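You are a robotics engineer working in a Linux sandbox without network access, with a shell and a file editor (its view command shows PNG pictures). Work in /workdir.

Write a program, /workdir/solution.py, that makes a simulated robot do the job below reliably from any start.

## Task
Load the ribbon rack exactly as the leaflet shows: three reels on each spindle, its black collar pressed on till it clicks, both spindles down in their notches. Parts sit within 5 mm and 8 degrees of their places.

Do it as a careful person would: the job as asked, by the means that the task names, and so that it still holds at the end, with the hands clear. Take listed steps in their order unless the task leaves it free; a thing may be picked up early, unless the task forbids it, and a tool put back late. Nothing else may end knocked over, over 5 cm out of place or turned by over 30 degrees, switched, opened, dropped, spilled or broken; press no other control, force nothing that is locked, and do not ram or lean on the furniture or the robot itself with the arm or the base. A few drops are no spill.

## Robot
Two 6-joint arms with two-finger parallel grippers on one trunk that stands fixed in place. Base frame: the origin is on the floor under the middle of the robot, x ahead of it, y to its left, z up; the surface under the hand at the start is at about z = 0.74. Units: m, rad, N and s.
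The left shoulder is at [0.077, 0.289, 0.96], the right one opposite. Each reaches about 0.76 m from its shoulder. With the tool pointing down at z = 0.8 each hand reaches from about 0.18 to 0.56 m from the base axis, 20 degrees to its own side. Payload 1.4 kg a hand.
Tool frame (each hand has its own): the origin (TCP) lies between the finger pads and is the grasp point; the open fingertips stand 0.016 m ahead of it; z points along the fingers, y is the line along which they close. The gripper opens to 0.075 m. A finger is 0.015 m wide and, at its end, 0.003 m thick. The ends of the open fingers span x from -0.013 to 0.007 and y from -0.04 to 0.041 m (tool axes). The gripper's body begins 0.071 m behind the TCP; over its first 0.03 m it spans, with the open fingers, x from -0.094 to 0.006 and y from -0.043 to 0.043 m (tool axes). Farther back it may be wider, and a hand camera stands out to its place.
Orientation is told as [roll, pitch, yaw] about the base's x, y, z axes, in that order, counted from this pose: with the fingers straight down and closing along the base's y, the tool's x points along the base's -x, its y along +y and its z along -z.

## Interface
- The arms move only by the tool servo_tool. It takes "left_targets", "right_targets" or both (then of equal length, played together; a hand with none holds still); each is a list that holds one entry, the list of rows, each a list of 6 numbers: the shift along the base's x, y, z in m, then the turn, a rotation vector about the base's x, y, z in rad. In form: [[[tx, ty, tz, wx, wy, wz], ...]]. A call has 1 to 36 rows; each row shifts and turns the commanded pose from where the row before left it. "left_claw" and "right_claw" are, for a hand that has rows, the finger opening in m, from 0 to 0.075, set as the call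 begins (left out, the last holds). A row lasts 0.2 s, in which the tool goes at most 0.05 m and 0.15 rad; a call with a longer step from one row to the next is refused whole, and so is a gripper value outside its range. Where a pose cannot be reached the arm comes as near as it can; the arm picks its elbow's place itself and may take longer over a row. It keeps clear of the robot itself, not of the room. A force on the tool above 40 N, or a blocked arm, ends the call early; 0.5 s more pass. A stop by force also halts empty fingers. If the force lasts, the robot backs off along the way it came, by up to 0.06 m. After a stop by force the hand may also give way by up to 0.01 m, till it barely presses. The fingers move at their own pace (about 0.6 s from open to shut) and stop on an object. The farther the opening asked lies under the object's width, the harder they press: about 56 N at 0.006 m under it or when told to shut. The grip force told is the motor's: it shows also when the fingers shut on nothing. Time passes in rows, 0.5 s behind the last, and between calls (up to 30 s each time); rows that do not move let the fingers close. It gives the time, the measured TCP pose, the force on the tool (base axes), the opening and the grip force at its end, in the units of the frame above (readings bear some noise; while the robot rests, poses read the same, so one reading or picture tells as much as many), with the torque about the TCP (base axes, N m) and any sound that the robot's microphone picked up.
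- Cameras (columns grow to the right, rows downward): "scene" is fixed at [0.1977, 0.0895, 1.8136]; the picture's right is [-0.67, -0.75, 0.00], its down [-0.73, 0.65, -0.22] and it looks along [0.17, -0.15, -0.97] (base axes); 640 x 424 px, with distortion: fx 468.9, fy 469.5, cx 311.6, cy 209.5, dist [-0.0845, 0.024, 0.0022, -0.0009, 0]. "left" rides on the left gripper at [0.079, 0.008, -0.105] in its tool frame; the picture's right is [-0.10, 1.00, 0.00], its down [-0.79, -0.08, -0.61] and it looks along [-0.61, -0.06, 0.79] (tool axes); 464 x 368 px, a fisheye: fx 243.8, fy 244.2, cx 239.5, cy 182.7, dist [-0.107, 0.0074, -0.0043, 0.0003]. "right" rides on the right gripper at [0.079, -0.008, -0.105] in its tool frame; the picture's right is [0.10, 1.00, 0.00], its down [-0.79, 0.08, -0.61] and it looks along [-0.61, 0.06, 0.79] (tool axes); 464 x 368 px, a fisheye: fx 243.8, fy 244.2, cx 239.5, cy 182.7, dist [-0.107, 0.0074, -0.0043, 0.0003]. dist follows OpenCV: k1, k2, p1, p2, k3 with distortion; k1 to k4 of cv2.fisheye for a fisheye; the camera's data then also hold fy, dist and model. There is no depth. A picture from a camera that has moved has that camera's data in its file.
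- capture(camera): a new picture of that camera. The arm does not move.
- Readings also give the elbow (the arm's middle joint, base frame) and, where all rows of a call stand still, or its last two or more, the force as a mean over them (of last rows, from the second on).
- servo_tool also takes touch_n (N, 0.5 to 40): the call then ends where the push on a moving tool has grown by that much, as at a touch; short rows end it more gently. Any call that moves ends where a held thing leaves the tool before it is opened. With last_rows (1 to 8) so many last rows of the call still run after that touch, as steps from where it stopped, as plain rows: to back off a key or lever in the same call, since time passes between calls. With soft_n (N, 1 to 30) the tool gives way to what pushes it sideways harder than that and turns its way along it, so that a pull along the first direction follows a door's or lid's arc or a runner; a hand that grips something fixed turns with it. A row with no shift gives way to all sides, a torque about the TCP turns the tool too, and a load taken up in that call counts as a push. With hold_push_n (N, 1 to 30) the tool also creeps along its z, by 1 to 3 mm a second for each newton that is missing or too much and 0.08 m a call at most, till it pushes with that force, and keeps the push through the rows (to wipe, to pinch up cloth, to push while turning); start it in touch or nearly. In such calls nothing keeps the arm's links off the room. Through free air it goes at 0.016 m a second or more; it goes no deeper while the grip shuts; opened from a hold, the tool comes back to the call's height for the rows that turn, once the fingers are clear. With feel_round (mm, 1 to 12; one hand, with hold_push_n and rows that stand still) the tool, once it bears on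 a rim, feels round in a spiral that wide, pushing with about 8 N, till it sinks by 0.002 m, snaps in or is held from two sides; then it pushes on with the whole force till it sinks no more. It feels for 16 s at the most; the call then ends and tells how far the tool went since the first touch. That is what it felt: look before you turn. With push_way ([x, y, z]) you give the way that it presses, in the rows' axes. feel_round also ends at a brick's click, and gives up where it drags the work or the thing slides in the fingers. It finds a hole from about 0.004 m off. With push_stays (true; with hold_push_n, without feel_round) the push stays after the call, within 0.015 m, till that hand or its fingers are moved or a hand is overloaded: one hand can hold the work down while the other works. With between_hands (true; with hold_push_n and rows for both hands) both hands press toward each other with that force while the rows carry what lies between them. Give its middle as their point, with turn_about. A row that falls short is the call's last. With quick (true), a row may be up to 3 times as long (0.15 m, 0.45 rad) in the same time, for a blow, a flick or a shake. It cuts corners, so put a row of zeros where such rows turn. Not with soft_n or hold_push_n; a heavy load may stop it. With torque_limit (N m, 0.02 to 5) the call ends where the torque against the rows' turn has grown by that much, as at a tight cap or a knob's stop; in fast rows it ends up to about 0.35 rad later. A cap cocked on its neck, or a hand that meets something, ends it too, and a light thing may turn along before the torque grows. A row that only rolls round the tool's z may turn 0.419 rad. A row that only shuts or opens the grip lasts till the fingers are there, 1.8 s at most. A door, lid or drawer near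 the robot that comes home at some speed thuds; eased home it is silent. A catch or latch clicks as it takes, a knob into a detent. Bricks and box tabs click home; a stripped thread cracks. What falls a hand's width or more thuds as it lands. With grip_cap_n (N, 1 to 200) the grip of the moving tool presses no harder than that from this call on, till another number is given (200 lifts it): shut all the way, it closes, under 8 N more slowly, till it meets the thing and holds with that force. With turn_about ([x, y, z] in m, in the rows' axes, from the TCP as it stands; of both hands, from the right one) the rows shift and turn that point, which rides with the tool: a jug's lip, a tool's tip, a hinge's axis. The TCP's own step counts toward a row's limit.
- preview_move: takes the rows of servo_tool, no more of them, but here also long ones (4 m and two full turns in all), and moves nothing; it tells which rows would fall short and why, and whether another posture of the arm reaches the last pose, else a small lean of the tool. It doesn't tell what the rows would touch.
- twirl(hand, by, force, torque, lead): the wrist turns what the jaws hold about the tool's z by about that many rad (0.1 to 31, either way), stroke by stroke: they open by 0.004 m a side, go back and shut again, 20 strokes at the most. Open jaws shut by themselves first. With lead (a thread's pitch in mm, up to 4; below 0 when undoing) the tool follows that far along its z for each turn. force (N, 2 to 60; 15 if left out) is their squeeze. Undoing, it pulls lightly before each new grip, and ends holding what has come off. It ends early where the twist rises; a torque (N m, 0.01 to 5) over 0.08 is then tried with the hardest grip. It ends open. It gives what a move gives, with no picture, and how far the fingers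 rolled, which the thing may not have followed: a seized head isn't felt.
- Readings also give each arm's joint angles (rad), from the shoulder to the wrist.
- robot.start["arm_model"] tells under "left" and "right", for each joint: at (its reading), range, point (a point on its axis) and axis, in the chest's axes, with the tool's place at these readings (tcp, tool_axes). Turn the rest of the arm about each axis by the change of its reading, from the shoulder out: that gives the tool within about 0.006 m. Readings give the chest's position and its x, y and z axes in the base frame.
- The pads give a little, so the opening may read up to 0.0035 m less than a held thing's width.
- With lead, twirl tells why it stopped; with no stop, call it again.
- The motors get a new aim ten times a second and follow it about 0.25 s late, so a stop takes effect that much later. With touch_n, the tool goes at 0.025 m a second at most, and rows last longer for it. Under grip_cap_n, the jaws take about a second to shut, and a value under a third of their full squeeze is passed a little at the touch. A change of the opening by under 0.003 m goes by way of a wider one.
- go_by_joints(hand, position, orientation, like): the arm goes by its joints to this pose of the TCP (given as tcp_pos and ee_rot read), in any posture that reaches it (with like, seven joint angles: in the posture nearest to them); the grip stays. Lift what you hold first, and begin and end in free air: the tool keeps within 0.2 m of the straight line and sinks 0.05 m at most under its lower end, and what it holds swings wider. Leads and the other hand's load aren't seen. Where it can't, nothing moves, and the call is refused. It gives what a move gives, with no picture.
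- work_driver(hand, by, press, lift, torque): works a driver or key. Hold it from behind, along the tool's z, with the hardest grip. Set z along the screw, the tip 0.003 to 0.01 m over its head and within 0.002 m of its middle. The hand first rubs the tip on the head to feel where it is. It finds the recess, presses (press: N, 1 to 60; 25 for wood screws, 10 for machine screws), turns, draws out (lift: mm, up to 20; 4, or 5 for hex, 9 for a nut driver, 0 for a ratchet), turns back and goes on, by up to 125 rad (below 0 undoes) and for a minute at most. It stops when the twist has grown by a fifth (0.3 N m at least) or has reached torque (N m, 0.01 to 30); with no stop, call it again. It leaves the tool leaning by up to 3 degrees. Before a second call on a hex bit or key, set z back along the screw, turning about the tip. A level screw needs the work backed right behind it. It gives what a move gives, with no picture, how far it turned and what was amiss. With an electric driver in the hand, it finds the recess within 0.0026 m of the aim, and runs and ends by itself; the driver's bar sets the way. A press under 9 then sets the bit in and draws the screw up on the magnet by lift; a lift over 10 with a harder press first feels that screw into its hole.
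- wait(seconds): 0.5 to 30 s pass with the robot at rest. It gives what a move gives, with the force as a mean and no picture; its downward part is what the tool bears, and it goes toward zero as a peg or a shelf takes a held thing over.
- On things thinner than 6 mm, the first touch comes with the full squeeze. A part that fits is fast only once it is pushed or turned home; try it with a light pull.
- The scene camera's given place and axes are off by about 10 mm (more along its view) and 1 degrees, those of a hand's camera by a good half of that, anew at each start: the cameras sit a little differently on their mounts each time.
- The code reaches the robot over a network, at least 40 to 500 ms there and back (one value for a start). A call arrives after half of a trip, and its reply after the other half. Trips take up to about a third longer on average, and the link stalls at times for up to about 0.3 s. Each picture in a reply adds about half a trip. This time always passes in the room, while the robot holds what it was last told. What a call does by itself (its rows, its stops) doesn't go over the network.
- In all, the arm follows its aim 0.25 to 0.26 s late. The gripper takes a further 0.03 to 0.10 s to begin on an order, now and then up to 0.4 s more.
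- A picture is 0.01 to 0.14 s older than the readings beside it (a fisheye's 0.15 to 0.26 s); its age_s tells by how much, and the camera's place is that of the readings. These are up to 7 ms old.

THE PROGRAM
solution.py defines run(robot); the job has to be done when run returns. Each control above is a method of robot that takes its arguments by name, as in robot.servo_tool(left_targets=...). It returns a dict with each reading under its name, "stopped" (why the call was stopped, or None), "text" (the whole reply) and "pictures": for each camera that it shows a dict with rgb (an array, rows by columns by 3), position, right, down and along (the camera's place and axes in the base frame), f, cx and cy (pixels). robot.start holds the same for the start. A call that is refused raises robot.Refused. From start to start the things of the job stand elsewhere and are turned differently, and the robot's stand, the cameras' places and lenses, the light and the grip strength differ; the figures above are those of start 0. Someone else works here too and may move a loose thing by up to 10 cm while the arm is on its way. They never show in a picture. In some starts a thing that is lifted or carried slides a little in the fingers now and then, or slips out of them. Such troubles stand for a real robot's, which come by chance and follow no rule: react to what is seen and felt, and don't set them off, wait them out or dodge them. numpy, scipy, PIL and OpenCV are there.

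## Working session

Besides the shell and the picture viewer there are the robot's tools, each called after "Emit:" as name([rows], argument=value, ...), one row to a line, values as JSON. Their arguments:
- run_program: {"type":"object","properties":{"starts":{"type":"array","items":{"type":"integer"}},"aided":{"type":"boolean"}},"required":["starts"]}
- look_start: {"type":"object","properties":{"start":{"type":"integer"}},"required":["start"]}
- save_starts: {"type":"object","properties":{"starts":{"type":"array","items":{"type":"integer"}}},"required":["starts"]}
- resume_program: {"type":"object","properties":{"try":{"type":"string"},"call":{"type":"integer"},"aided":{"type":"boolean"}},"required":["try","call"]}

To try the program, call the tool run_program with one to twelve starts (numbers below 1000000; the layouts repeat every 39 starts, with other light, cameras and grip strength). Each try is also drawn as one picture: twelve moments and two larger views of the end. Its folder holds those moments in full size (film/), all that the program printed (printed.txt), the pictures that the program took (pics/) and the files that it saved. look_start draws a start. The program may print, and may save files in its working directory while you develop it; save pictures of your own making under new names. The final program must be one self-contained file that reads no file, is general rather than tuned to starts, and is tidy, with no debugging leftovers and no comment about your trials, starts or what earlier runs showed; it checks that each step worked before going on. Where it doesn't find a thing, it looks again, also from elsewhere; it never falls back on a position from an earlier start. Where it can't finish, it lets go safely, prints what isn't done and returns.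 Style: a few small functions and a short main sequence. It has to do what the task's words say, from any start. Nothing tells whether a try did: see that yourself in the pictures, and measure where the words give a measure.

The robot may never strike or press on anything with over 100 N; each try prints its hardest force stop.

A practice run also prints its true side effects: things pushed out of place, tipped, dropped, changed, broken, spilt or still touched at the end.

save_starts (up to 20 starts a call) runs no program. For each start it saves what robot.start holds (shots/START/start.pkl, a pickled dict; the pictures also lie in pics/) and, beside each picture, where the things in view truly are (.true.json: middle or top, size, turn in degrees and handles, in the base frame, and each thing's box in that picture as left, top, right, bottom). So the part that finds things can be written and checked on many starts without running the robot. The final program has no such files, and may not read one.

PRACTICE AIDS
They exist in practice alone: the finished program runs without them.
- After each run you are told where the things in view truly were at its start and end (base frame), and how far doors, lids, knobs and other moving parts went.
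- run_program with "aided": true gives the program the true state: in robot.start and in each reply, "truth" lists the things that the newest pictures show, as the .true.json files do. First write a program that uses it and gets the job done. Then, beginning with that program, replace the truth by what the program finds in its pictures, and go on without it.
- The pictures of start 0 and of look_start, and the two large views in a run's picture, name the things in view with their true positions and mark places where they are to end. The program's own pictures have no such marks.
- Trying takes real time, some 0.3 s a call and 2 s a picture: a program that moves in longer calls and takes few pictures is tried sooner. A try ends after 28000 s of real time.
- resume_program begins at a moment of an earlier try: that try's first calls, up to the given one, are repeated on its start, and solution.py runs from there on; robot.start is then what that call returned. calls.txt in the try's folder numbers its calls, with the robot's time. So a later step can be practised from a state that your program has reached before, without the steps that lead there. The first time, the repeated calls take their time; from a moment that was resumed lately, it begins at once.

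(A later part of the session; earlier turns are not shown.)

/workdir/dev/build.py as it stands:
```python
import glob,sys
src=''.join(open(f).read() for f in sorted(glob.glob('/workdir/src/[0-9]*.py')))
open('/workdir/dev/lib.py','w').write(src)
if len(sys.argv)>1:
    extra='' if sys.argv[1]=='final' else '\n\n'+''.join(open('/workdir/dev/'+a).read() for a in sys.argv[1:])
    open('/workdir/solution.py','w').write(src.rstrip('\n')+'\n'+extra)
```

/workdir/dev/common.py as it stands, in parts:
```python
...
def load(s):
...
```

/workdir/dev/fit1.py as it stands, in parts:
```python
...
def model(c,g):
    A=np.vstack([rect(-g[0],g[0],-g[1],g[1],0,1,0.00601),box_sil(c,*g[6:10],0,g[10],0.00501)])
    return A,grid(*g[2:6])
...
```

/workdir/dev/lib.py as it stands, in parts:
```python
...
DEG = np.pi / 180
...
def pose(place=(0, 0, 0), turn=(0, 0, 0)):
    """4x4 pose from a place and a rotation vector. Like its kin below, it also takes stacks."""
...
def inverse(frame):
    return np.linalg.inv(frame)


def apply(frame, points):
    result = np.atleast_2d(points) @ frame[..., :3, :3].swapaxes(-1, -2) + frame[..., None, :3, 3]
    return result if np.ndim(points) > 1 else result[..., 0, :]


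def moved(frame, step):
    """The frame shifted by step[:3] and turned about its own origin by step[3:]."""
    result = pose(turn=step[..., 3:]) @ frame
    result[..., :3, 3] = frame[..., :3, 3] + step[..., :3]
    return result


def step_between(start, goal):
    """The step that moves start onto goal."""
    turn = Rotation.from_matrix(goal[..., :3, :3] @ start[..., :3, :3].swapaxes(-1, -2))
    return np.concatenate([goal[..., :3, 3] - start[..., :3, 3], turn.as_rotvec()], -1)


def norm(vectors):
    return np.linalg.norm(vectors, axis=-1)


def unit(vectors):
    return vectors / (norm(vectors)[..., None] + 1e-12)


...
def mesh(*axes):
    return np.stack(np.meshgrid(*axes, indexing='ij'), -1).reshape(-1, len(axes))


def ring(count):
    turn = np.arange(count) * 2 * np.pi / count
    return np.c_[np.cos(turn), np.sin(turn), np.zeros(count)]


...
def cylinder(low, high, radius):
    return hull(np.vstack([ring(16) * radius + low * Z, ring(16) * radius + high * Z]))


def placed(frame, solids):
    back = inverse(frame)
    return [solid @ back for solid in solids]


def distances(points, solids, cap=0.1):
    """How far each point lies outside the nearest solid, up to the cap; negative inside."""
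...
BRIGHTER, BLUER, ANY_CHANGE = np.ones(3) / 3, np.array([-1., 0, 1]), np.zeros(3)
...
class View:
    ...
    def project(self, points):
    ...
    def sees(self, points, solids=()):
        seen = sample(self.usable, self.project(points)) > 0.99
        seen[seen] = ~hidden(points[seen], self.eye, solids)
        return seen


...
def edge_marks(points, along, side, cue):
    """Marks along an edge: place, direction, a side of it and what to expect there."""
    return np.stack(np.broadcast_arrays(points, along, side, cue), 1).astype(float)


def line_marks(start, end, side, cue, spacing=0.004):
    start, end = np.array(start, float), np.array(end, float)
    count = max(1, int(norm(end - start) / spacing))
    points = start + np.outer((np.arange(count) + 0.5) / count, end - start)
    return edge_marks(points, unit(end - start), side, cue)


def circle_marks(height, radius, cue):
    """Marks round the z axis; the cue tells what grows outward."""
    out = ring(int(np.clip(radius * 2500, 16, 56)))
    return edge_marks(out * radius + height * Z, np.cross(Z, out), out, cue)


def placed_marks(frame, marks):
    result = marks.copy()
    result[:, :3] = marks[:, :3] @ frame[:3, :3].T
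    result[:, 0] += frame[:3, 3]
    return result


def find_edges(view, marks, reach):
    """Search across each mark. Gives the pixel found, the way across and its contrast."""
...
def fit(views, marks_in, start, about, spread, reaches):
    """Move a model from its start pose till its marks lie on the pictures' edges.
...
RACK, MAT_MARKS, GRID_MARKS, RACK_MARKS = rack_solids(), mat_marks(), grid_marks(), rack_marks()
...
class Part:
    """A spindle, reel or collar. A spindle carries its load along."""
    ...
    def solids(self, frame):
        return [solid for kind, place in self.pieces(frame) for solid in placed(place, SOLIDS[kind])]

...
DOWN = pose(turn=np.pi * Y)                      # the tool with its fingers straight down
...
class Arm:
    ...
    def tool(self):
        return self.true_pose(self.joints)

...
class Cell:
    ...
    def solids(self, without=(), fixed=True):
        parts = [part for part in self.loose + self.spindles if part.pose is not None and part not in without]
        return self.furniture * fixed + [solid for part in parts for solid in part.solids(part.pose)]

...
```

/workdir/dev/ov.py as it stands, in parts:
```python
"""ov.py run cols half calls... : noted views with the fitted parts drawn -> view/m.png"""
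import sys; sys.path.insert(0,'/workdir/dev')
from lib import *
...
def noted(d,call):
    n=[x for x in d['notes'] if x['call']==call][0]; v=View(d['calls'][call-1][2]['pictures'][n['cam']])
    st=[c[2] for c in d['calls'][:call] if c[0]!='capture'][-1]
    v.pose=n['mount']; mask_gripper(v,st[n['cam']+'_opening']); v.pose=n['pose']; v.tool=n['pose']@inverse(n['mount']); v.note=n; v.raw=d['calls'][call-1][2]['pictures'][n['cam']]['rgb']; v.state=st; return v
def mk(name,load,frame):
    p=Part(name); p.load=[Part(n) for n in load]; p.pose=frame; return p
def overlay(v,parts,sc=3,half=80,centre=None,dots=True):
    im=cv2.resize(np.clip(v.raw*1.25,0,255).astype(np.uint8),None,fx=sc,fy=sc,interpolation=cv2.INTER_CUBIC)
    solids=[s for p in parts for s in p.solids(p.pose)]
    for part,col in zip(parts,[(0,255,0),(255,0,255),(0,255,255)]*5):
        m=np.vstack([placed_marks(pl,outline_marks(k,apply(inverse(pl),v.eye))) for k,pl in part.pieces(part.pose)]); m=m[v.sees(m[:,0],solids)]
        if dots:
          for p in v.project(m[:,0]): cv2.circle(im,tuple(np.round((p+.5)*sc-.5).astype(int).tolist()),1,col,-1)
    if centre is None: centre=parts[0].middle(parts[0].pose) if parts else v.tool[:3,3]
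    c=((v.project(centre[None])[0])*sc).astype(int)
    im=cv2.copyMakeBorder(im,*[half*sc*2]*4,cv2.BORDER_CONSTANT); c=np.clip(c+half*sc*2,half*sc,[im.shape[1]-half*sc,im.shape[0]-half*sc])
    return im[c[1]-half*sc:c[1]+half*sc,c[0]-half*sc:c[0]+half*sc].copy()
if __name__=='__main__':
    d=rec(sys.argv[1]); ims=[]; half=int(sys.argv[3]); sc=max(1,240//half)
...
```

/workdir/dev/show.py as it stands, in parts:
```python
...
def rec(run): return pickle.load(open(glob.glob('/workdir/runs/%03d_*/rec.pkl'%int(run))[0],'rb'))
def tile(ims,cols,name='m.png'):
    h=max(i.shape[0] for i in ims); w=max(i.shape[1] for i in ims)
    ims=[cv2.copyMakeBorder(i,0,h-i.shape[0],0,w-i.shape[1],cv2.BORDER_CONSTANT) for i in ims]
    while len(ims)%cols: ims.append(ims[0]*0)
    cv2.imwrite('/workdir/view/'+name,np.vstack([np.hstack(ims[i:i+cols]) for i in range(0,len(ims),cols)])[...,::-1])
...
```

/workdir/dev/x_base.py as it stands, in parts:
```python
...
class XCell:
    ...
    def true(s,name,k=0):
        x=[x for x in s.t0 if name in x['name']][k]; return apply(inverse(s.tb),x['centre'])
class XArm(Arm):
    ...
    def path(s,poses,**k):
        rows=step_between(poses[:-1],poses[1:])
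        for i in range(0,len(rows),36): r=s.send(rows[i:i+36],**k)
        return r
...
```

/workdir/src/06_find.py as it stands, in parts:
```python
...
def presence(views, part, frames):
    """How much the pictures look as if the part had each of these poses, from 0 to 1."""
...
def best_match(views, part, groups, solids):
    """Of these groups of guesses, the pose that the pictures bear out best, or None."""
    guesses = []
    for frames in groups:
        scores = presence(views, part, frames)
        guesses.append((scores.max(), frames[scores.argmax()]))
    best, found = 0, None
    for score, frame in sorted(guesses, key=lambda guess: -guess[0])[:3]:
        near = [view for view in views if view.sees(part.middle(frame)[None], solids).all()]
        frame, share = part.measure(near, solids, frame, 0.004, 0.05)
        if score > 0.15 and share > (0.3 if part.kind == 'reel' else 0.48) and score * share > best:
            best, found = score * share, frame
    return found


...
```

View /workdir/view/m.png

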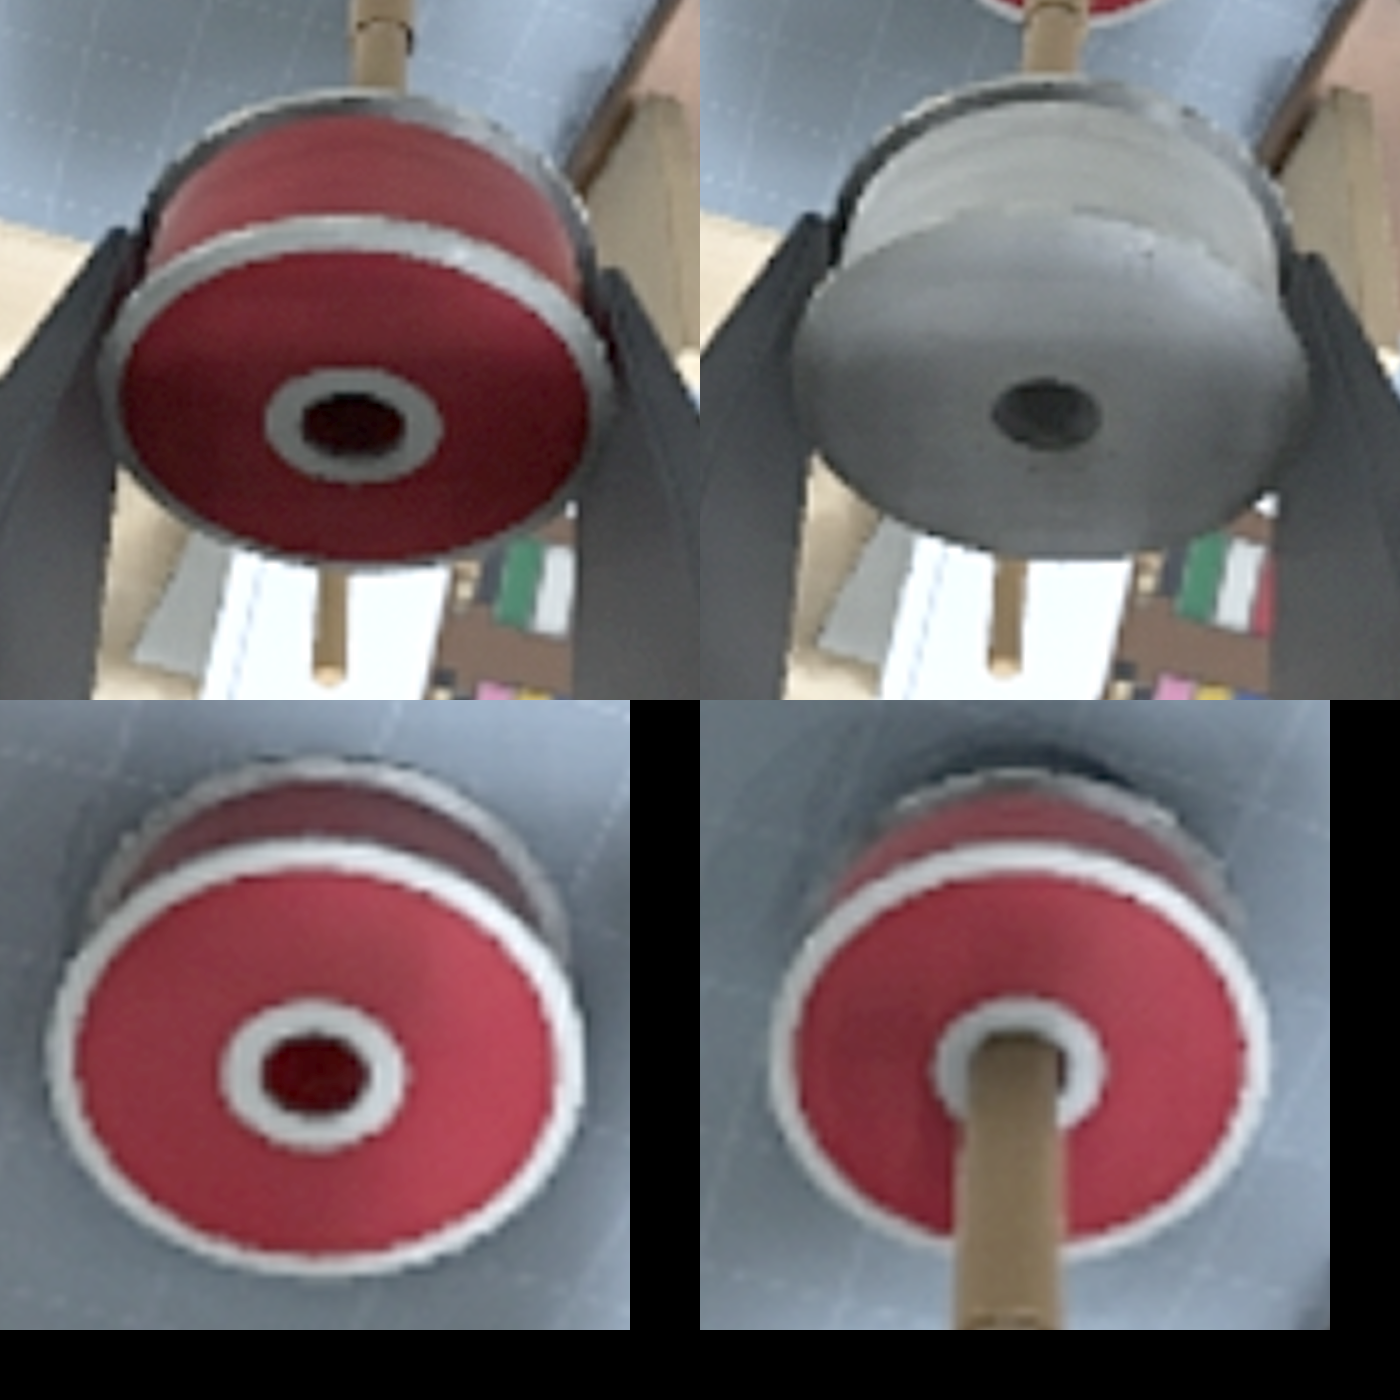

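```bash
cd /workdir && cat > dev/dims.py <<'EOF'
import sys; sys.path.insert(0,'/workdir/dev')
from ov import *
from scipy.optimize import least_squares
np.set_printoptions(precision=2,suppress=True,linewidth=200)
def circ(h,r,cue,eye,half=0,n=64):
    out=ring(n); m=edge_marks(out*r*1e-3+h*1e-3*Z,np.cross(Z,out),out,cue)
    return m
def near(eye,n=64): return ring(n)@unit(eye*[1,1,0])
def reel(P,eye,name):
    f=near(eye); lim=P['R']*1e-3/norm(eye[:2])
    E=[('far',circ(P['H'],P['R'],ANY_CHANGE,eye),f<lim),('lip',circ(P['H']-P['t'],P['R'],ANY_CHANGE,eye),f>=lim),('foot',circ(P['z0'],P['R'],ANY_CHANGE,eye),f>=lim),
       ('junc',circ(P['t2'],P['rr'],ANY_CHANGE,eye),f>=lim),('bore',circ(P['H'],P['b'],BRIGHTER,eye),f>-2)]
    if name!='white': E+=[('in',circ(P['H'],P['ri'],-BRIGHTER,eye),f>-2),('out',circ(P['H'],P['ro'],BRIGHTER,eye),f>-2)]
    return E,[(0,P['t2']*1e-3,P['R']*1e-3),(0,P['H']*1e-3,P['rr']*1e-3),((P['H']-P['t'])*1e-3,P['H']*1e-3,P['R']*1e-3)]
def sides(lo,hi,r,eye,n):
    ms=[]
    for turn in np.arctan2(eye[1],eye[0])+np.arccos(min(1,r*1e-3/norm(eye[:2])))*np.array([-1,1]):
        out=np.array([np.cos(turn),np.sin(turn),0]); ms.append(edge_marks(out*r*1e-3+np.linspace(lo+.5,hi-.5,n)[:,None]*1e-3*Z,Z,out,ANY_CHANGE))
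    return np.vstack(ms)
def spindle(P,eye,name):
    f=near(eye); lim=P['F']*1e-3/norm(eye[:2]); T=lambda m:np.ones(len(m),bool)
    E=[('ffar',circ(P['f1'],P['F'],ANY_CHANGE,eye),f<lim),('fnear',circ(P['f1'],P['F'],ANY_CHANGE,eye),f>=lim),('flow',circ(P['f0'],P['F'],ANY_CHANGE,eye),f>=lim),
       ('base',circ(P['f1'],P['r'],ANY_CHANGE,eye,n=16),near(eye,16)>0),('sh',circ(P['s'],P['r'],ANY_CHANGE,eye,n=16),near(eye,16)>0),('tip',circ(P['L'],P['rt'],ANY_CHANGE,eye,n=16),near(eye,16)>-2)]
    for k,m in (('fs',sides(P['f0'],P['f1'],P['F'],eye,4)),('rod',sides(P['f1'],P['s'],P['r'],eye,25)),('tips',sides(P['s'],P['L'],P['rt'],eye,12))): E.append((k,m,T(m)))
    return E,[np.array(x)*1e-3 for x in [(P['f0'],P['f1'],P['F']),(P['f1'],P['s'],P['r']),(P['s'],P['L'],P['rt'])]]
def collar(P,eye,name):
    f=near(eye); lim=P['R']*1e-3/norm(eye[:2])
    return [('far',circ(P['H'],P['R'],ANY_CHANGE,eye),f<lim),('near',circ(P['H'],P['R'],ANY_CHANGE,eye),f>=lim),('foot',circ(P['z0'],P['R'],ANY_CHANGE,eye),f>=lim),('bore',circ(P['H'],P['b'],BRIGHTER,eye,n=16),np.ones(16,bool))],[(0,P['H']*1e-3,P['R']*1e-3)]
def calibrate(model,P,free,obs,reaches=(4,3,2,2)):
    """obs: (view,name,pose,zfixed,solids)"""
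    obs=[list(o) for o in obs]
    for reach in reaches:
        M=[]
        for v,name,F,fix,sol in obs:
            eye=apply(inverse(F),v.eye); E,S=model(P,eye,name); m=placed_marks(F,np.vstack([e[1] for e in E])); tag=np.concatenate([[e[0]]*len(e[1]) for e in E])
            ok=np.concatenate([e[2] for e in E])&v.sees(m[:,0],sol+placed(F,[cylinder(*s) for s in S]))
            f,a,c=find_edges(v,m[ok],reach); M.append((ok,f,a,np.clip((c-.04)/.06,0,1),tag[ok]))
        def res(x,parts=False):
            Q=dict(P,**dict(zip(free,x))); R=[]
            for k,((v,name,F,fix,sol),(ok,f,a,w,tag)) in enumerate(zip(obs,M)):
                st=x[len(free)+5*k:][:5]; G=F@pose(st[:3]*1e-3,np.r_[st[3:],0]*.02)
                pts=np.vstack([e[1] for e in model(Q,apply(inverse(F),v.eye),name)[0]])[ok,0]
                r=((v.project(apply(G,pts))-f)*a).sum(1)*w
                R.append(r if parts else np.r_[r,((G[2,3]-fix)*1e3*10 if fix is not None else 0),G[:2,2]*(300 if fix is not None else 3)])
            return R if parts else np.concatenate(R)
        x=least_squares(res,np.r_[[P[k] for k in free],np.zeros(5*len(obs))],loss='soft_l1',f_scale=.4,max_nfev=8).x
        R=res(x,True); P=dict(P,**dict(zip(free,x)))
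        for k,o in enumerate(obs): st=x[len(free)+5*k:][:5]; o[2]=o[2]@pose(st[:3]*1e-3,np.r_[st[3:],0]*.02)
    print({k:round(float(v),2) for k,v in P.items()})
    for o,r,m in zip(obs,R,M):
        print(o[0].note['call'],o[1],o[2][:3,3]*1e3,o[2][:2,2]*57.3,' '.join('%s:%d/%d %.2f'%(t,((abs(r)<.8)&(m[3]>.3))[m[4]==t].sum(),(m[4]==t).sum(),np.median(r[m[4]==t])) for t in dict.fromkeys(m[4])))
    return P,obs
if __name__=='__main__':
    d=rec(13); V={c:noted(d,c) for c in [n['call'] for n in d['notes'] if n['call']]}
    def O(c,k=0,fix=None,sol=[]): p=V[c].note['parts'][k]; return (V[c],p[0],p[2],fix,sol)
    sp=Part('spindle').solids(pose((0,-.135,.001)))
    w=list(O(104)); w[2]=pose((-.0002,-.132,.152))
    P=dict(R=26.7,H=22,t=1,z0=0,t2=1.5,rr=24.3,b=5.5,ri=9,ro=24.3)
    calibrate(reel,P,['R','H','t','t2','rr','b','ri','ro'],[O(69,0,0),O(97,0,0),O(76),O(86),w,O(95,0,None,sp)]+[(V[c],n,pose(np.r_[xy,0]*1e-3),0,RACK) for c,n,xy in ((13,'red',(71.2,-183)),(15,'red',(71.2,-183)),(11,'blue',(-145,-257)),(4,'yellow',(46,285)),(8,'white',(-91,154)))])
    P=dict(F=15.5,f0=19,f1=29.5,r=4.9,s=97,rt=4,L=127.5)
    red=lambda c:Part('red').solids(V[c].note['parts'][0][2])
    calibrate(spindle,P,list(P),[O(28,0,0),O(67),O(34),O(40),O(47),O(53),O(76,1,None,red(76))]+[(V[c],'s',pose(np.r_[xy,0]*1e-3),0,RACK) for c,xy in ((8,(-144,75)),(15,(132,-99)),(17,(-144,75)),(13,(132,-99)))])
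    P=dict(R=16,H=12,z0=0,b=4.3)
    calibrate(collar,P,['R','H','b'],[O(19,0,0),O(26,1,0)]+[(V[c],'c',pose(np.r_[xy,0]*1e-3),0,RACK) for c,xy in ((8,(-112,10)),(17,(-112,10)),(17,(-25,-168)))])
EOF
time python3 dev/dims.py
```

```text
{'R': 26.99, 'H': 20.47, 't': 1.02, 'z0': 0.0, 't2': -1.26, 'rr': 23.41, 'b': 5.46, 'ri': 9.04, 'ro': 24.28}
69 red [  71.61 -182.85    0.53] [-0.05  0.01] far:38/38 -0.21 lip:26/26 0.18 foot:24/26 -0.11 bore:64/64 0.02 in:64/64 -0.01 out:64/64 -0.22
97 white [-91.02 155.09   0.03] [-0.    0.01] far:37/37 -0.24 lip:27/27 0.07 foot:26/27 -0.28 bore:64/64 -0.06
76 red [   1.06 -134.77  153.7 ] [ 1.05 -0.45] far:17/22 0.19 lip:16/17 -0.41 foot:20/26 0.12 bore:64/64 0.05 in:64/64 0.06 out:25/43 -0.02
86 red [  -0.71 -133.05  107.92] [ 2.25 -1.61] far:18/22 0.30 lip:15/17 -0.28 foot:21/26 0.24 bore:64/64 -0.15 in:64/64 0.04 out:20/43 0.00
104 white [  -0.47 -131.87  153.49] [ 1.88 -0.18] far:21/22 -0.07 lip:12/17 0.60 foot:19/25 0.02 bore:64/64 -0.15
95 red [  -1.98 -135.47   32.83] [1.35 0.74] far:21/33 0.15 lip:26/26 0.10 foot:21/26 -0.03 bore:43/43 -0.10 in:52/53 0.06 out:59/59 -0.10
13 red [  71.45 -182.3    -0.02] [0.04 0.03] far:9/36 1.95 lip:27/28 -0.04 foot:4/28 1.69 bore:64/64 0.29 in:64/64 -0.10 out:64/64 0.13
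15 red [  71.6  -183.27   -0.01] [-0.03  0.01] far:32/38 -0.20 lip:26/26 -0.04 foot:7/26 1.51 bore:64/64 0.17 in:64/64 -0.03 out:64/64 0.11
11 blue [-144.67 -256.68   -0.  ] [-0.01  0.  ] far:47/64 -0.16 bore:64/64 0.13 in:64/64 -0.05 out:64/64 0.16
4 yellow [ 46.33 284.87  -0.  ] [-0.    0.01] far:39/39 -0.21 lip:25/25 -0.12 foot:7/25 0.28 bore:64/64 0.09 in:64/64 -0.07 out:64/64 0.18
8 white [-90.33 154.1   -0.01] [-0.25 -0.  ] far:36/36 -0.01 lip:28/28 0.19 foot:21/28 -0.03 bore:64/64 0.08
{'F': 15.41, 'f0': 26.16, 'f1': 35.37, 'r': 4.78, 's': 102.41, 'rt': 3.8, 'L': 130.71}
28 spindle [-145.65   72.02    0.  ] [-0.15 -0.04] ffar:21/28 -0.03 fnear:19/29 -0.21 flow:25/29 0.18 base:6/8 0.27 sh:4/8 0.38 tip:15/16 0.05 fs:8/8 -0.31 rod:45/50 -0.33 tips:21/24 -0.10
67 spindle [  -2.52 -135.47    1.16] [-0.62 -0.08] ffar:24/29 -0.06 fnear:11/28 -0.24 flow:28/28 0.17 base:5/8 0.03 sh:7/8 -0.19 tip:13/16 0.17 fs:8/8 0.08 rod:35/50 0.00 tips:21/24 0.00
34 spindle [  -4.78 -133.31   42.39] [ 0.27 -0.08] ffar:27/28 0.05 fnear:17/29 0.00 flow:29/29 0.01 base:2/8 0.81 sh:1/1 -0.01 fs:8/8 0.11 rod:11/16 -0.27
40 spindle [  -6.62 -135.93   21.23] [ 1.25 -0.27] ffar:28/29 0.00 fnear:16/28 -0.02 flow:26/28 -0.01 base:5/8 0.64 sh:1/2 0.10 fs:8/8 0.28 rod:10/16 -0.15
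47 spindle [  -4.4  -135.76   21.11] [0.3  0.12] ffar:27/28 0.10 fnear:20/29 0.00 flow:26/29 -0.07 base:3/8 0.81 sh:2/2 -0.14 fs:8/8 0.27 rod:13/16 -0.24
53 spindle [  -2.12 -135.28   26.02] [0.06 0.14] ffar:27/28 0.07 fnear:19/29 -0.01 flow:29/29 0.00 base:3/8 0.78 sh:1/2 0.00 fs:8/8 0.16 rod:14/16 -0.20
76 spindle [  -2.34 -135.15    2.79] [-1.03 -0.46] ffar:24/28 0.13 fnear:18/29 -0.53 flow:19/29 0.38 base:5/8 0.00 sh:8/8 -0.01 fs:8/8 0.04 rod:42/50 -0.10 tips:11/13 0.01
8 s [-145.11   79.12   -0.  ] [-0.16  0.07] ffar:22/28 -0.02 fnear:20/30 -0.55 flow:26/30 0.19 base:4/8 -0.81 sh:3/8 -0.13 tip:12/16 0.20 fs:8/8 -0.47 rod:45/50 0.00 tips:18/24 -0.29
15 s [ 128.17 -100.29   -0.01] [-0.09  0.07] ffar:27/27 0.10 fnear:18/30 0.12 flow:27/30 0.05 base:7/8 -0.12 sh:4/8 -0.15 tip:12/16 0.05 fs:6/8 0.26 rod:41/50 0.21 tips:23/24 0.08
17 s [-144.45   70.24    0.  ] [-0.   0.1] ffar:28/28 0.00 fnear:27/30 0.05 flow:26/30 -0.21 base:8/8 0.44 sh:5/8 -0.08 tip:11/16 0.21 fs:6/8 -0.01 rod:49/50 0.14 tips:23/24 0.07
13 s [ 128.07 -103.91    0.01] [0.06 0.1 ] ffar:26/27 0.14 fnear:28/31 0.26 flow:29/31 -0.24 base:8/8 0.56 sh:1/8 0.56 tip:16/16 0.25 fs:8/8 -0.04 rod:46/50 0.12 tips:14/24 -0.49
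{'R': 16.2, 'H': 10.94, 'z0': 0.0, 'b': 3.96}
19 collar [ -24.59 -167.51    0.  ] [0.02 0.02] far:24/35 0.05 near:25/29 0.13 foot:29/29 -0.13 bore:13/16 -0.11
26 collar [ -76.06 -122.87    0.  ] [-0.01 -0.02] far:37/37 -0.00 near:13/27 -0.82 foot:27/27 0.17 bore:5/16 -0.69
8 c [-111.92    9.85   -0.  ] [ 0. -0.] far:24/33 0.08 near:21/31 -0.00 foot:22/31 0.03 bore:11/16 0.15
17 c [-111.95   10.31   -0.  ] [0.   0.01] far:34/34 0.20 near:18/30 -0.10 foot:30/30 0.08 bore:11/16 0.09
17 c [ -24.86 -167.98   -0.  ] [ 0.   -0.01] far:30/35 0.08 near:16/29 -0.19 foot:29/29 0.07 bore:10/16 -0.00
real	1m24.535s
user	1m27.586s
sys	0m0.566s
```

```bash
cd /workdir && python3 - <<'EOF'
p='dev/dims.py'; s=open(p).read()
s=s.replace("def calibrate(model,P,free,obs,reaches=(4,3,2,2)):","def calibrate(model,P,free,obs,reaches=(3,2,2),grp=None):")
s=s.replace("    obs=[list(o) for o in obs]\n","    obs=[list(o) for o in obs]; grp=grp or list(range(len(obs)))\n    for k,g in enumerate(grp): obs[k][2]=obs[grp.index(g)][2]\n")
s=s.replace("st=x[len(free)+5*k:][:5]","st=x[len(free)+5*grp[k]:][:5]").replace("np.zeros(5*len(obs))","np.zeros(5*(max(grp)+1))").replace("max_nfev=8","max_nfev=6")
a=s.index("    P=dict(R=26.7")
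s=s[:a]+'''    F=lambda c,n,xy:(V[c],n,pose(np.r_[xy,0]*1e-3),0,RACK)
    if sys.argv[1]=='r':
      P=dict(R=27,H=22,t=1,z0=0,t2=1,rr=23.8,b=5.5,ri=9,ro=24.3)
      calibrate(reel,P,['R','H','t','z0','t2','rr','b','ri','ro'],[O(69,0,0)]+[F(c,'red',(0,0)) for c in (13,15,17,26,67)]+[O(97,0,0)]+[F(c,'white',(0,0)) for c in (2,6,8,28)]+[O(76),O(86),w],grp=[0]*6+[1]*5+[2,3,4])
      P=dict(R=16,H=12,z0=0,b=4.1)
      calibrate(collar,P,['R','H','b','z0'],[O(19,0,0)]+[F(c,'c',(0,0)) for c in (11,13,15,17)]+[F(c,'c',(-112,10)) for c in (8,17,28)]+[O(26,1,0),F(67,'c',(0,0)),F(95,'c',(0,0))],grp=[0]*5+[1]*3+[2]*3)
    else:
      P=dict(F=15.5,f0=19,f1=29.5,r=4.9,s=97,rt=4,L=127.5)
      red=lambda c:Part('red').solids(V[c].note['parts'][0][2])
      calibrate(spindle,P,list(P),[O(28,0,0)]+[F(c,'s',(0,0)) for c in (6,8,17)]+[F(c,'s',(132,-99)) for c in (13,15,17,69)]+[O(67),O(76,1,None,red(76)),O(34),O(40)],grp=[0]*4+[1]*4+[2,2,3,4])
'''
open(p,'w').write(s)
EOF
(python3 dev/dims.py r > /tmp/p1.txt 2>&1 & python3 dev/dims.py s > /tmp/p2.txt 2>&1; wait; cat /tmp/p1.txt /tmp/p2.txt); python3 -c "
import json
for t in json.load(open('/workdir/shots/0/pics/000_scene.true.json'))['things']: print(t['name'],t['centre'],t.get('size'))"
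```

```text
{'R': 26.77, 'H': 21.8, 't': 1.08, 'z0': 1.91, 't2': 1.05, 'rr': 24.04, 'b': 5.37, 'ri': 9.0, 'ro': 24.1}
69 red [  71.01 -183.05    0.01] [0.01 0.01] far:38/38 -0.32 lip:26/26 0.16 foot:25/26 -0.32 junc:23/26 -0.24 bore:64/64 -0.02 in:64/64 -0.01 out:64/64 -0.25
13 red [  71.01 -183.05    0.01] [0.01 0.01] far:11/36 1.81 lip:27/28 0.02 foot:3/28 1.42 junc:22/28 -0.05 bore:64/64 0.18 in:64/64 -0.11 out:64/64 0.10
15 red [  71.01 -183.05    0.01] [0.01 0.01] far:33/38 -0.29 lip:26/26 -0.04 foot:8/26 1.37 junc:5/23 1.47 bore:64/64 0.08 in:64/64 0.01 out:64/64 0.06
17 red [  71.01 -183.05    0.01] [0.01 0.01] far:1/34 1.62 lip:28/30 -0.25 foot:7/30 1.54 junc:21/30 0.21 bore:64/64 0.44 in:64/64 -0.30 out:64/64 0.24
26 red [  71.01 -183.05    0.01] [0.01 0.01] far:7/35 1.84 lip:27/29 -0.37 foot:4/29 1.61 junc:23/29 0.17 bore:64/64 0.28 in:64/64 -0.20 out:64/64 0.17
67 red [  71.01 -183.05    0.01] [0.01 0.01] far:5/25 1.83 lip:27/27 -0.10 foot:4/28 1.94 junc:28/28 0.03 bore:64/64 0.23 in:64/64 -0.08 out:52/54 0.02
97 white [-90.95 154.2   -0.  ] [-0.    0.01] far:36/37 -0.22 lip:27/27 0.16 foot:23/27 -0.38 junc:22/27 -0.25 bore:64/64 -0.09
2 white [-90.95 154.2   -0.  ] [-0.    0.01] far:35/35 0.03 lip:29/29 0.06 foot:9/29 -0.67 junc:16/29 0.09 bore:64/64 0.22
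6 white [-90.95 154.2   -0.  ] [-0.    0.01] 
8 white [-90.95 154.2   -0.  ] [-0.    0.01] far:37/37 -0.09 lip:27/27 0.08 foot:20/27 -0.24 junc:10/25 0.25 bore:64/64 -0.02
28 white [-90.95 154.2   -0.  ] [-0.    0.01] far:35/35 -0.06 lip:25/29 0.10 foot:23/29 -0.45 junc:19/29 0.01 bore:46/64 0.01
76 red [   0.32 -135.14  153.12] [ 0.88 -0.11] far:17/21 0.40 lip:16/17 -0.24 foot:22/26 -0.00 junc:25/27 0.05 bore:64/64 -0.01 in:64/64 0.13 out:26/44 -0.02
86 red [  -1.87 -133.35  107.57] [ 2.55 -1.58] far:18/21 0.28 lip:15/17 -0.19 foot:21/26 0.10 junc:25/26 0.10 bore:64/64 -0.24 in:64/64 0.10 out:20/43 0.00
104 white [  -1.69 -132.18  153.19] [ 1.91 -0.2 ] far:21/22 -0.04 lip:4/17 0.96 foot:19/25 0.01 junc:25/26 -0.12 bore:64/64 -0.21
{'R': 16.24, 'H': 11.21, 'z0': 0.5, 'b': 4.09}
19 collar [ -24.74 -167.69    0.  ] [0.01 0.01] far:23/35 0.09 near:25/29 0.28 foot:29/29 -0.07 bore:13/16 -0.01
11 c [ -24.74 -167.69    0.  ] [0.01 0.01] far:33/34 0.14 near:22/30 0.01 foot:30/30 -0.06 bore:13/16 0.29
13 c [ -24.74 -167.69    0.  ] [0.01 0.01] far:24/26 0.00 near:9/14 -0.27 foot:13/13 -0.09 bore:11/16 0.00
15 c [ -24.74 -167.69    0.  ] [0.01 0.01] 
17 c [ -24.74 -167.69    0.  ] [0.01 0.01] far:29/34 0.17 near:19/30 0.18 foot:30/30 -0.04 bore:11/16 0.27
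8 c [-111.98   10.12   -0.  ] [ 0. -0.] far:25/33 0.12 near:21/31 0.02 foot:23/31 0.04 bore:11/16 0.26
17 c [-111.98   10.12   -0.  ] [ 0. -0.] far:34/34 0.19 near:18/30 -0.04 foot:30/30 0.10 bore:11/16 0.25
28 c [-111.98   10.12   -0.  ] [ 0. -0.] far:36/36 0.18 near:19/28 0.17 foot:28/28 0.10 bore:12/16 -0.06
26 collar [ -76.1  -122.79    0.  ] [-0.   -0.03] far:38/38 0.07 near:12/26 -0.82 foot:26/26 0.09 bore:11/16 -0.53
67 c [ -76.1  -122.79    0.  ] [-0.   -0.03] far:41/41 -0.05 near:14/23 -0.72 foot:23/23 0.17 bore:6/16 -0.46
95 c [ -76.1  -122.79    0.  ] [-0.   -0.03] far:39/39 -0.01 near:9/25 -1.07 foot:25/25 -0.04 bore:10/16 -0.43
{'F': 15.85, 'f0': 19.36, 'f1': 28.77, 'r': 4.96, 's': 97.11, 'rt': 3.92, 'L': 126.76}
28 spindle [-144.03   75.19   -0.01] [-0.03  0.05] ffar:16/28 -0.05 fnear:17/29 -0.46 flow:25/29 -0.22 base:5/8 0.25 sh:3/8 0.28 tip:15/16 -0.01 fs:8/8 -0.44 rod:46/50 -0.29 tips:22/24 -0.11
6 s [-144.03   75.19   -0.01] [-0.03  0.05] 
8 s [-144.03   75.19   -0.01] [-0.03  0.05] ffar:23/28 0.12 fnear:11/30 -0.68 flow:27/30 0.02 base:5/8 -0.40 sh:4/8 -0.18 tip:10/16 0.77 fs:7/8 -0.46 rod:44/50 -0.02 tips:17/24 -0.42
17 s [-144.03   75.19   -0.01] [-0.03  0.05] ffar:28/28 0.06 fnear:27/30 0.20 flow:28/30 -0.22 base:8/8 0.47 sh:5/8 -0.34 tip:11/16 0.38 fs:6/8 0.06 rod:49/50 0.17 tips:23/24 0.20
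13 s [131.96 -99.26   0.01] [-0.02  0.01] ffar:25/26 0.05 fnear:28/31 0.37 flow:29/31 0.02 base:3/8 0.86 sh:1/8 0.95 tip:15/16 0.47 fs:8/8 0.10 rod:47/50 0.14 tips:15/24 -0.50
15 s [131.96 -99.26   0.01] [-0.02  0.01] ffar:27/27 0.15 fnear:16/30 0.08 flow:27/30 -0.02 base:7/8 -0.17 sh:4/8 -0.00 tip:14/16 0.28 fs:6/8 0.27 rod:43/50 0.20 tips:23/24 0.09
17 s [131.96 -99.26   0.01] [-0.02  0.01] 
69 s [131.96 -99.26   0.01] [-0.02  0.01] ffar:9/12 -0.14 fnear:9/13 0.31 flow:12/14 -0.04 fs:4/4 0.14
67 spindle [   0.11 -134.63    1.96] [-0.33 -0.07] ffar:24/29 -0.12 fnear:10/28 -0.26 flow:28/28 0.04 base:5/8 0.02 sh:7/8 0.11 tip:12/16 0.25 fs:8/8 -0.02 rod:35/50 -0.00 tips:21/24 -0.05
76 spindle [   0.11 -134.63    1.96] [-0.33 -0.07] ffar:25/28 -0.06 fnear:17/29 -0.66 flow:19/29 0.36 base:5/8 0.00 sh:7/8 -0.16 fs:8/8 -0.05 rod:40/50 -0.12 tips:10/12 -0.09
34 spindle [  -2.74 -132.92   46.07] [0.24 0.36] ffar:26/28 0.18 fnear:18/29 0.00 flow:29/29 0.05 base:4/8 0.78 sh:1/2 -0.15 fs:8/8 0.20 rod:12/16 -0.29
40 spindle [  -4.69 -135.51   24.92] [1.61 0.01] ffar:27/28 0.10 fnear:18/29 -0.02 flow:27/29 0.05 base:4/8 0.60 sh:1/2 -0.21 fs:8/8 0.38 rod:11/15 -0.20
wooden spindle [0.572, -0.164, 0.813] [0.031, 0.031, 0.128]
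red ribbon reel [0.511, -0.248, 0.76] [0.054, 0.054, 0.022]
white ribbon reel [0.349, 0.089, 0.76] [0.054, 0.054, 0.022]
green ribbon reel [0.435, 0.333, 0.751] [0.054, 0.054, 0.022]
wooden spindle [0.296, 0.01, 0.813] [0.031, 0.031, 0.128]
blue ribbon reel [0.295, -0.322, 0.76] [0.054, 0.054, 0.022]
yellow ribbon reel [0.486, 0.22, 0.76] [0.054, 0.054, 0.022]
pink ribbon reel [0.6, -0.339, 0.758] [0.054, 0.054, 0.022]
black collar [0.328, -0.055, 0.755] [0.032, 0.032, 0.012]
black collar [0.415, -0.233, 0.755] [0.032, 0.032, 0.012]
ribbon rack [0.46, -0.065, 0.796] [0.124, 0.164, 0.095]
ribbon project board [0.44, -0.065, 0.754] [0.68, 0.3, 0.028]
```

```bash
cd /workdir && cat > src/05_parts.py <<'EOF'


# ---------------------------------------------------------------- the parts

# Each shape is a pile of cylinders (low, high, radius) on the part's z axis.
SHAPES = {'spindle': [(0, 0.0193, 0.004), (0.0193, 0.0289, 0.0158), (0.0289, 0.0971, 0.005), (0.0971, 0.127, 0.004)],
          'reel': [(0, 0.022, 0.0268)],
          'collar': [(0, 0.0115, 0.0162)]}
RIBBON = 0.0011, 0.0209, 0.024                   # what is wound between a reel's two flanges
SOLIDS = {kind: [cylinder(*piece) for piece in shape] for kind, shape in SHAPES.items()}
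CORES = dict(SOLIDS, reel=[cylinder(*RIBBON)])   # what hides a part's own edges


def flank_marks(low, high, radius, eye):
    """The two straight outlines of a cylinder."""
    turns = np.arctan2(eye[1], eye[0]) + np.arccos(min(radius / norm(eye[:2]), 1)) * np.array([-1, 1])
    return [line_marks(out * radius + low * Z, out * radius + high * Z, out, ANY_CHANGE, 0.0025)
            for out in np.c_[np.cos(turns), np.sin(turns), [0, 0]]]


def reel_marks(name, eye):
    """A reel shows where ribbon and flanges meet, and the bore and label on its nearer face."""
    marks, rim = flank_marks(*RIBBON, eye), SHAPES['reel'][0][2]
    for level, outward in zip(RIBBON, (-1, 1)):
        beyond = (eye[2] - level) * outward
        border = circle_marks(level, rim if beyond > 0 else RIBBON[2], ANY_CHANGE)
        facing = border[:, 2] @ eye - rim > max(-0.2 * beyond, 0)
        marks.append(border[facing])
        face = level + 0.0009 * outward
        if beyond > 0.2 * norm(eye[:2]):
            rings = [(0.0054, BRIGHTER), (0.009, -BRIGHTER), (0.0241, BRIGHTER)]
            marks += [circle_marks(face, *ring) for ring in rings[:1 if name == 'white' else 3]]
        if name == 'white':
            marks.append(circle_marks(face if beyond > 0 else level, rim, ANY_CHANGE)[facing != (beyond > 0)])
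    return marks


def outline_marks(part, eye):
    """The edges that a part may show to an eye, both in the part's frame."""
    if part.kind == 'reel':
        return np.vstack(reel_marks(part.name, eye))
    marks = []
    for low, high, radius in SHAPES[part.kind]:
        marks += flank_marks(low, high, radius, eye)
        marks += [circle_marks(height, radius, ANY_CHANGE) for height in (low, high)]
        marks += [circle_marks(height, 0.0041, BRIGHTER) for height in (low, high) if part.kind == 'collar']
    return np.vstack(marks)


class Part:
    """A spindle, reel or collar. A spindle carries its load along."""

    def __init__(self, name):
        self.name, self.pose, self.load = name, None, []
        self.guesses = []                        # poses to try first when it has to be sought
        self.kind = name if name in SHAPES else 'reel'
        self.height = SHAPES[self.kind][-1][1]

    def middle(self, frame):
        return apply(frame, self.height / 2 * Z)

    def seat(self, index):
        """The height on a spindle of the foot of this part of its load."""
        return SHAPES['spindle'][1][1] + 0.0005 + index * SHAPES['reel'][0][1] + 0.0015 * (index == 3)

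    def pieces(self, frame):
        """The part and all that is on it, each with its pose."""
        return [(self, frame)] + [(part, frame @ pose(self.seat(k) * Z)) for k, part in enumerate(self.load)]

    def solids(self, frame, shapes=SOLIDS):
        return [solid for part, place in self.pieces(frame) for solid in placed(place, shapes[part.kind])]

    def marks(self, view, frame, solids):
        marks = np.vstack([placed_marks(place, outline_marks(part, apply(inverse(place), view.eye)))
                           for part, place in self.pieces(frame)])
        return marks[view.sees(marks[:, 0], solids + self.solids(frame, CORES))]

    def measure(self, views, solids, guess, shift, tilt, axes=np.eye(4), reaches=(8, 4, 2)):
        """Fit the part to the pictures, from a guess that may be off by such shifts and tilts.

        Gives its pose and the share of its edges that fit.
        """
        about, spread = axes.copy(), np.r_[np.broadcast_to(shift, 3), np.broadcast_to(tilt, 3)]
        about[:3, 3] = self.middle(guess)
        frame, hits, total = fit(views, lambda view, frame: self.marks(view, frame, solids),
                                 guess, about, spread, reaches)
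        return frame, hits / max(total, 60)

    def balls(self, frame):
        """Balls (x, y, z, radius) that stand for the part."""
        points = [apply(place, ring(12) * radius + height * Z)
                  for part, place in self.pieces(frame) for low, high, radius in SHAPES[part.kind]
                  for height in np.linspace(low, high, 2 + int((high - low) / 0.03))]
        return np.pad(np.vstack(points), ((0, 0), (0, 1)))
EOF
python3 - <<'EOF'
p='/workdir/dev/ov.py'; s=open(p).read()
s=s.replace("m=np.vstack([placed_marks(pl,outline_marks(k,apply(inverse(pl),v.eye))) for k,pl in part.pieces(part.pose)]); m=m[v.sees(m[:,0],solids)]","m=part.marks(v,part.pose,[s for p in parts if p is not part for s in p.solids(p.pose)])")
open(p,'w').write(s)
p='/workdir/src/06_find.py'; s=open(p).read()
s=s.replace("""        scores = presence(views, part, frames)
""","""        scores = presence(views, part, frames)
        if part.kind == 'spindle':
            scores *= distances(part.middle(frames), solids) > 0.012
""")
open(p,'w').write(s)
EOF
python3 dev/build.py; cat > dev/t_hand.py <<'EOF'
import sys,time; sys.path.insert(0,'/workdir/dev')
from ov import *
np.set_printoptions(precision=1,suppress=True,linewidth=200)
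d=rec(13); ims=[]
for c in (76,86,104,114,117,34):
    v=noted(d,c); n,l,F=v.note['parts'][0]; p=mk(n,l,F)
    F=v.tool@inverse(pose(.005*Z,-10*DEG*Y)@DOWN@pose((.001,0,-.015))) if n!='spindle' else F
    t=time.time(); f,q=p.measure([v],[],F,(.0015,.0007,.0015),(.015,.03,.015),v.tool)
    def ds(f): s=step_between(inverse(v.tool)@F@pose(p.height/2*Z),inverse(v.tool)@f@pose(p.height/2*Z)); return s*np.repeat([1e3,57.3],3)
    print(c,n,'tight %.2f'%q,ds(f),f[:3,3]*1e3,'%.0f ms'%((time.time()-t)*1e3))
    R=[]
    for dx,dz,a in mesh([-.004,0,.004],[-.004,0,.004],[-.5,-.25,0,.25,.5]):
        g=moved(F@pose(p.height/2*Z),np.r_[v.tool[:3,:3]@(dx,0,dz),a*v.tool[:3,1]])@pose(-p.height/2*Z)
        R.append(p.measure([v],[],g,(.004,.0007,.004),(.015,.2,.015),v.tool))
    R.sort(key=lambda r:-r[1]); seen=[]
    for f2,q2 in R:
        if all(abs(ds(f2)-s).max()>1.5 for s in seen) and len(seen)<4: seen.append(ds(f2)); print('      %.2f'%q2,ds(f2),sum(abs(ds(f2)-ds(x[0])).max()<1.5 for x in R))
    p.pose=R[0][0]; ims.append(overlay(v,[p]))
tile(ims,3)
for c in (69,97,95,19,28,67):
    v=noted(d,c); n,l,F=v.note['parts'][0]; p=mk(n,l,F); f,q=p.measure([v],[] if c!=95 else Part('spindle').solids(pose((0,-.135,.002))),F,.004,.03); print(c,n,'%.2f'%q,f[:3,3]*1e3,f[:2,2]*57.3)
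EOF
python3 dev/t_hand.py
```

```text
76 red tight 0.81 [-0.6 -0.  -1.9  0.1  0.6 -0. ] [   0.3 -135.1  153.2] 34 ms
      0.83 [-0.6 -0.1 -2.   0.2  0.6 -0. ] 10
      0.69 [ 3.8 -0.  -6.6 -0.1  4.6  0. ] 3
      0.48 [-0.1  0.1 -1.9 -0.4  7.9  0.1] 1
      0.42 [ 3.8 -0.1 -4.5 -0.1 12.3  0. ] 1
86 red tight 0.77 [-0.6 -0.1 -2.   0.2  0.5 -0. ] [  -1.8 -133.5  107.8] 36 ms
      0.78 [-0.4 -0.1 -2.5  0.1  0.2 -0. ] 11
      0.67 [ 3.5 -0.2 -6.3  0.1  4.5 -0. ] 2
      0.49 [-0.  -0.  -2.1 -0.2  7.8  0. ] 4
      0.38 [  4.1  -1.5  -3.1  -0.4 -27.6  -0. ] 1
104 white tight 0.80 [-0.4  0.1 -2.7 -0.5  1.9  0.1] [  -1.6 -132.1  153.1] 30 ms
      0.81 [-0.4  0.1 -2.8 -0.5  2.1  0.1] 10
      0.56 [-6.1  0.1  3.8 -0.3 -2.3  0.1] 2
      0.55 [  2.3   0.1   0.5   0.2 -19.6  -0. ] 5
      0.49 [  1.8   0.2   1.5   0.7 -23.5  -0. ] 1
114 white tight 0.14 [-2.3  0.3 -0.5 -0.1  0.6  0. ] [  -7.3 -137.7  117.2] 36 ms
      0.75 [  0.5   0.1 -11.5   0.1 -28.3   0. ] 4
      0.72 [  3.    0.1 -12.3   0.  -20.3  -0. ] 2
      0.42 [-1.5  0.1 -4.6 -0.   7.6  0. ] 3
      0.41 [-0.   0.2 -6.1  0.1 13.  -0. ] 1
117 white tight 0.27 [-4.1  0.3 -0.9  0.2  0.3 -0. ] [-115.7  145.4   40.7] 32 ms
      0.65 [  0.5   0.  -11.5  -0.1 -28.3  -0. ] 2
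      0.50 [  2.   -0.  -10.4   0.  -21.1  -0. ] 1
      0.47 [  0.8   0.   -9.6   0.1 -23.9   0. ] 1
      0.43 [ -0.2   0.1  -8.3   0.1 -25.4   0. ] 1
34 spindle tight 0.76 [-0.7 -0.   1.  -0.1  0.2  0. ] [  -2.6 -132.7   45.8] 39 ms
      0.78 [-2.  -0.   1.1 -0.   2.2  0. ] 3
      0.78 [-2.8  0.   0.7  0.1  3.8 -0. ] 3
      0.77 [-0.9 -0.   1.3 -0.   0.3  0. ] 6
      0.66 [ 2.9 -0.1  2.2 -0.2 -6.2  0. ] 2
69 red 0.95 [  70.3 -183.3    1. ] [0.3 0.2]
97 white 0.88 [-91.  153.5   0.9] [-0.2  0.6]
95 red 0.91 [  -2.  -135.4   32.3] [0.3 0.3]
19 collar 0.85 [ -24.6 -167.6   -0.5] [0.4 0.7]
28 spindle 0.81 [-144.6   74.2    2.7] [-0.5 -0.7]
67 spindle 0.72 [   0.3 -134.7    1. ] [0.1 0.1]
```

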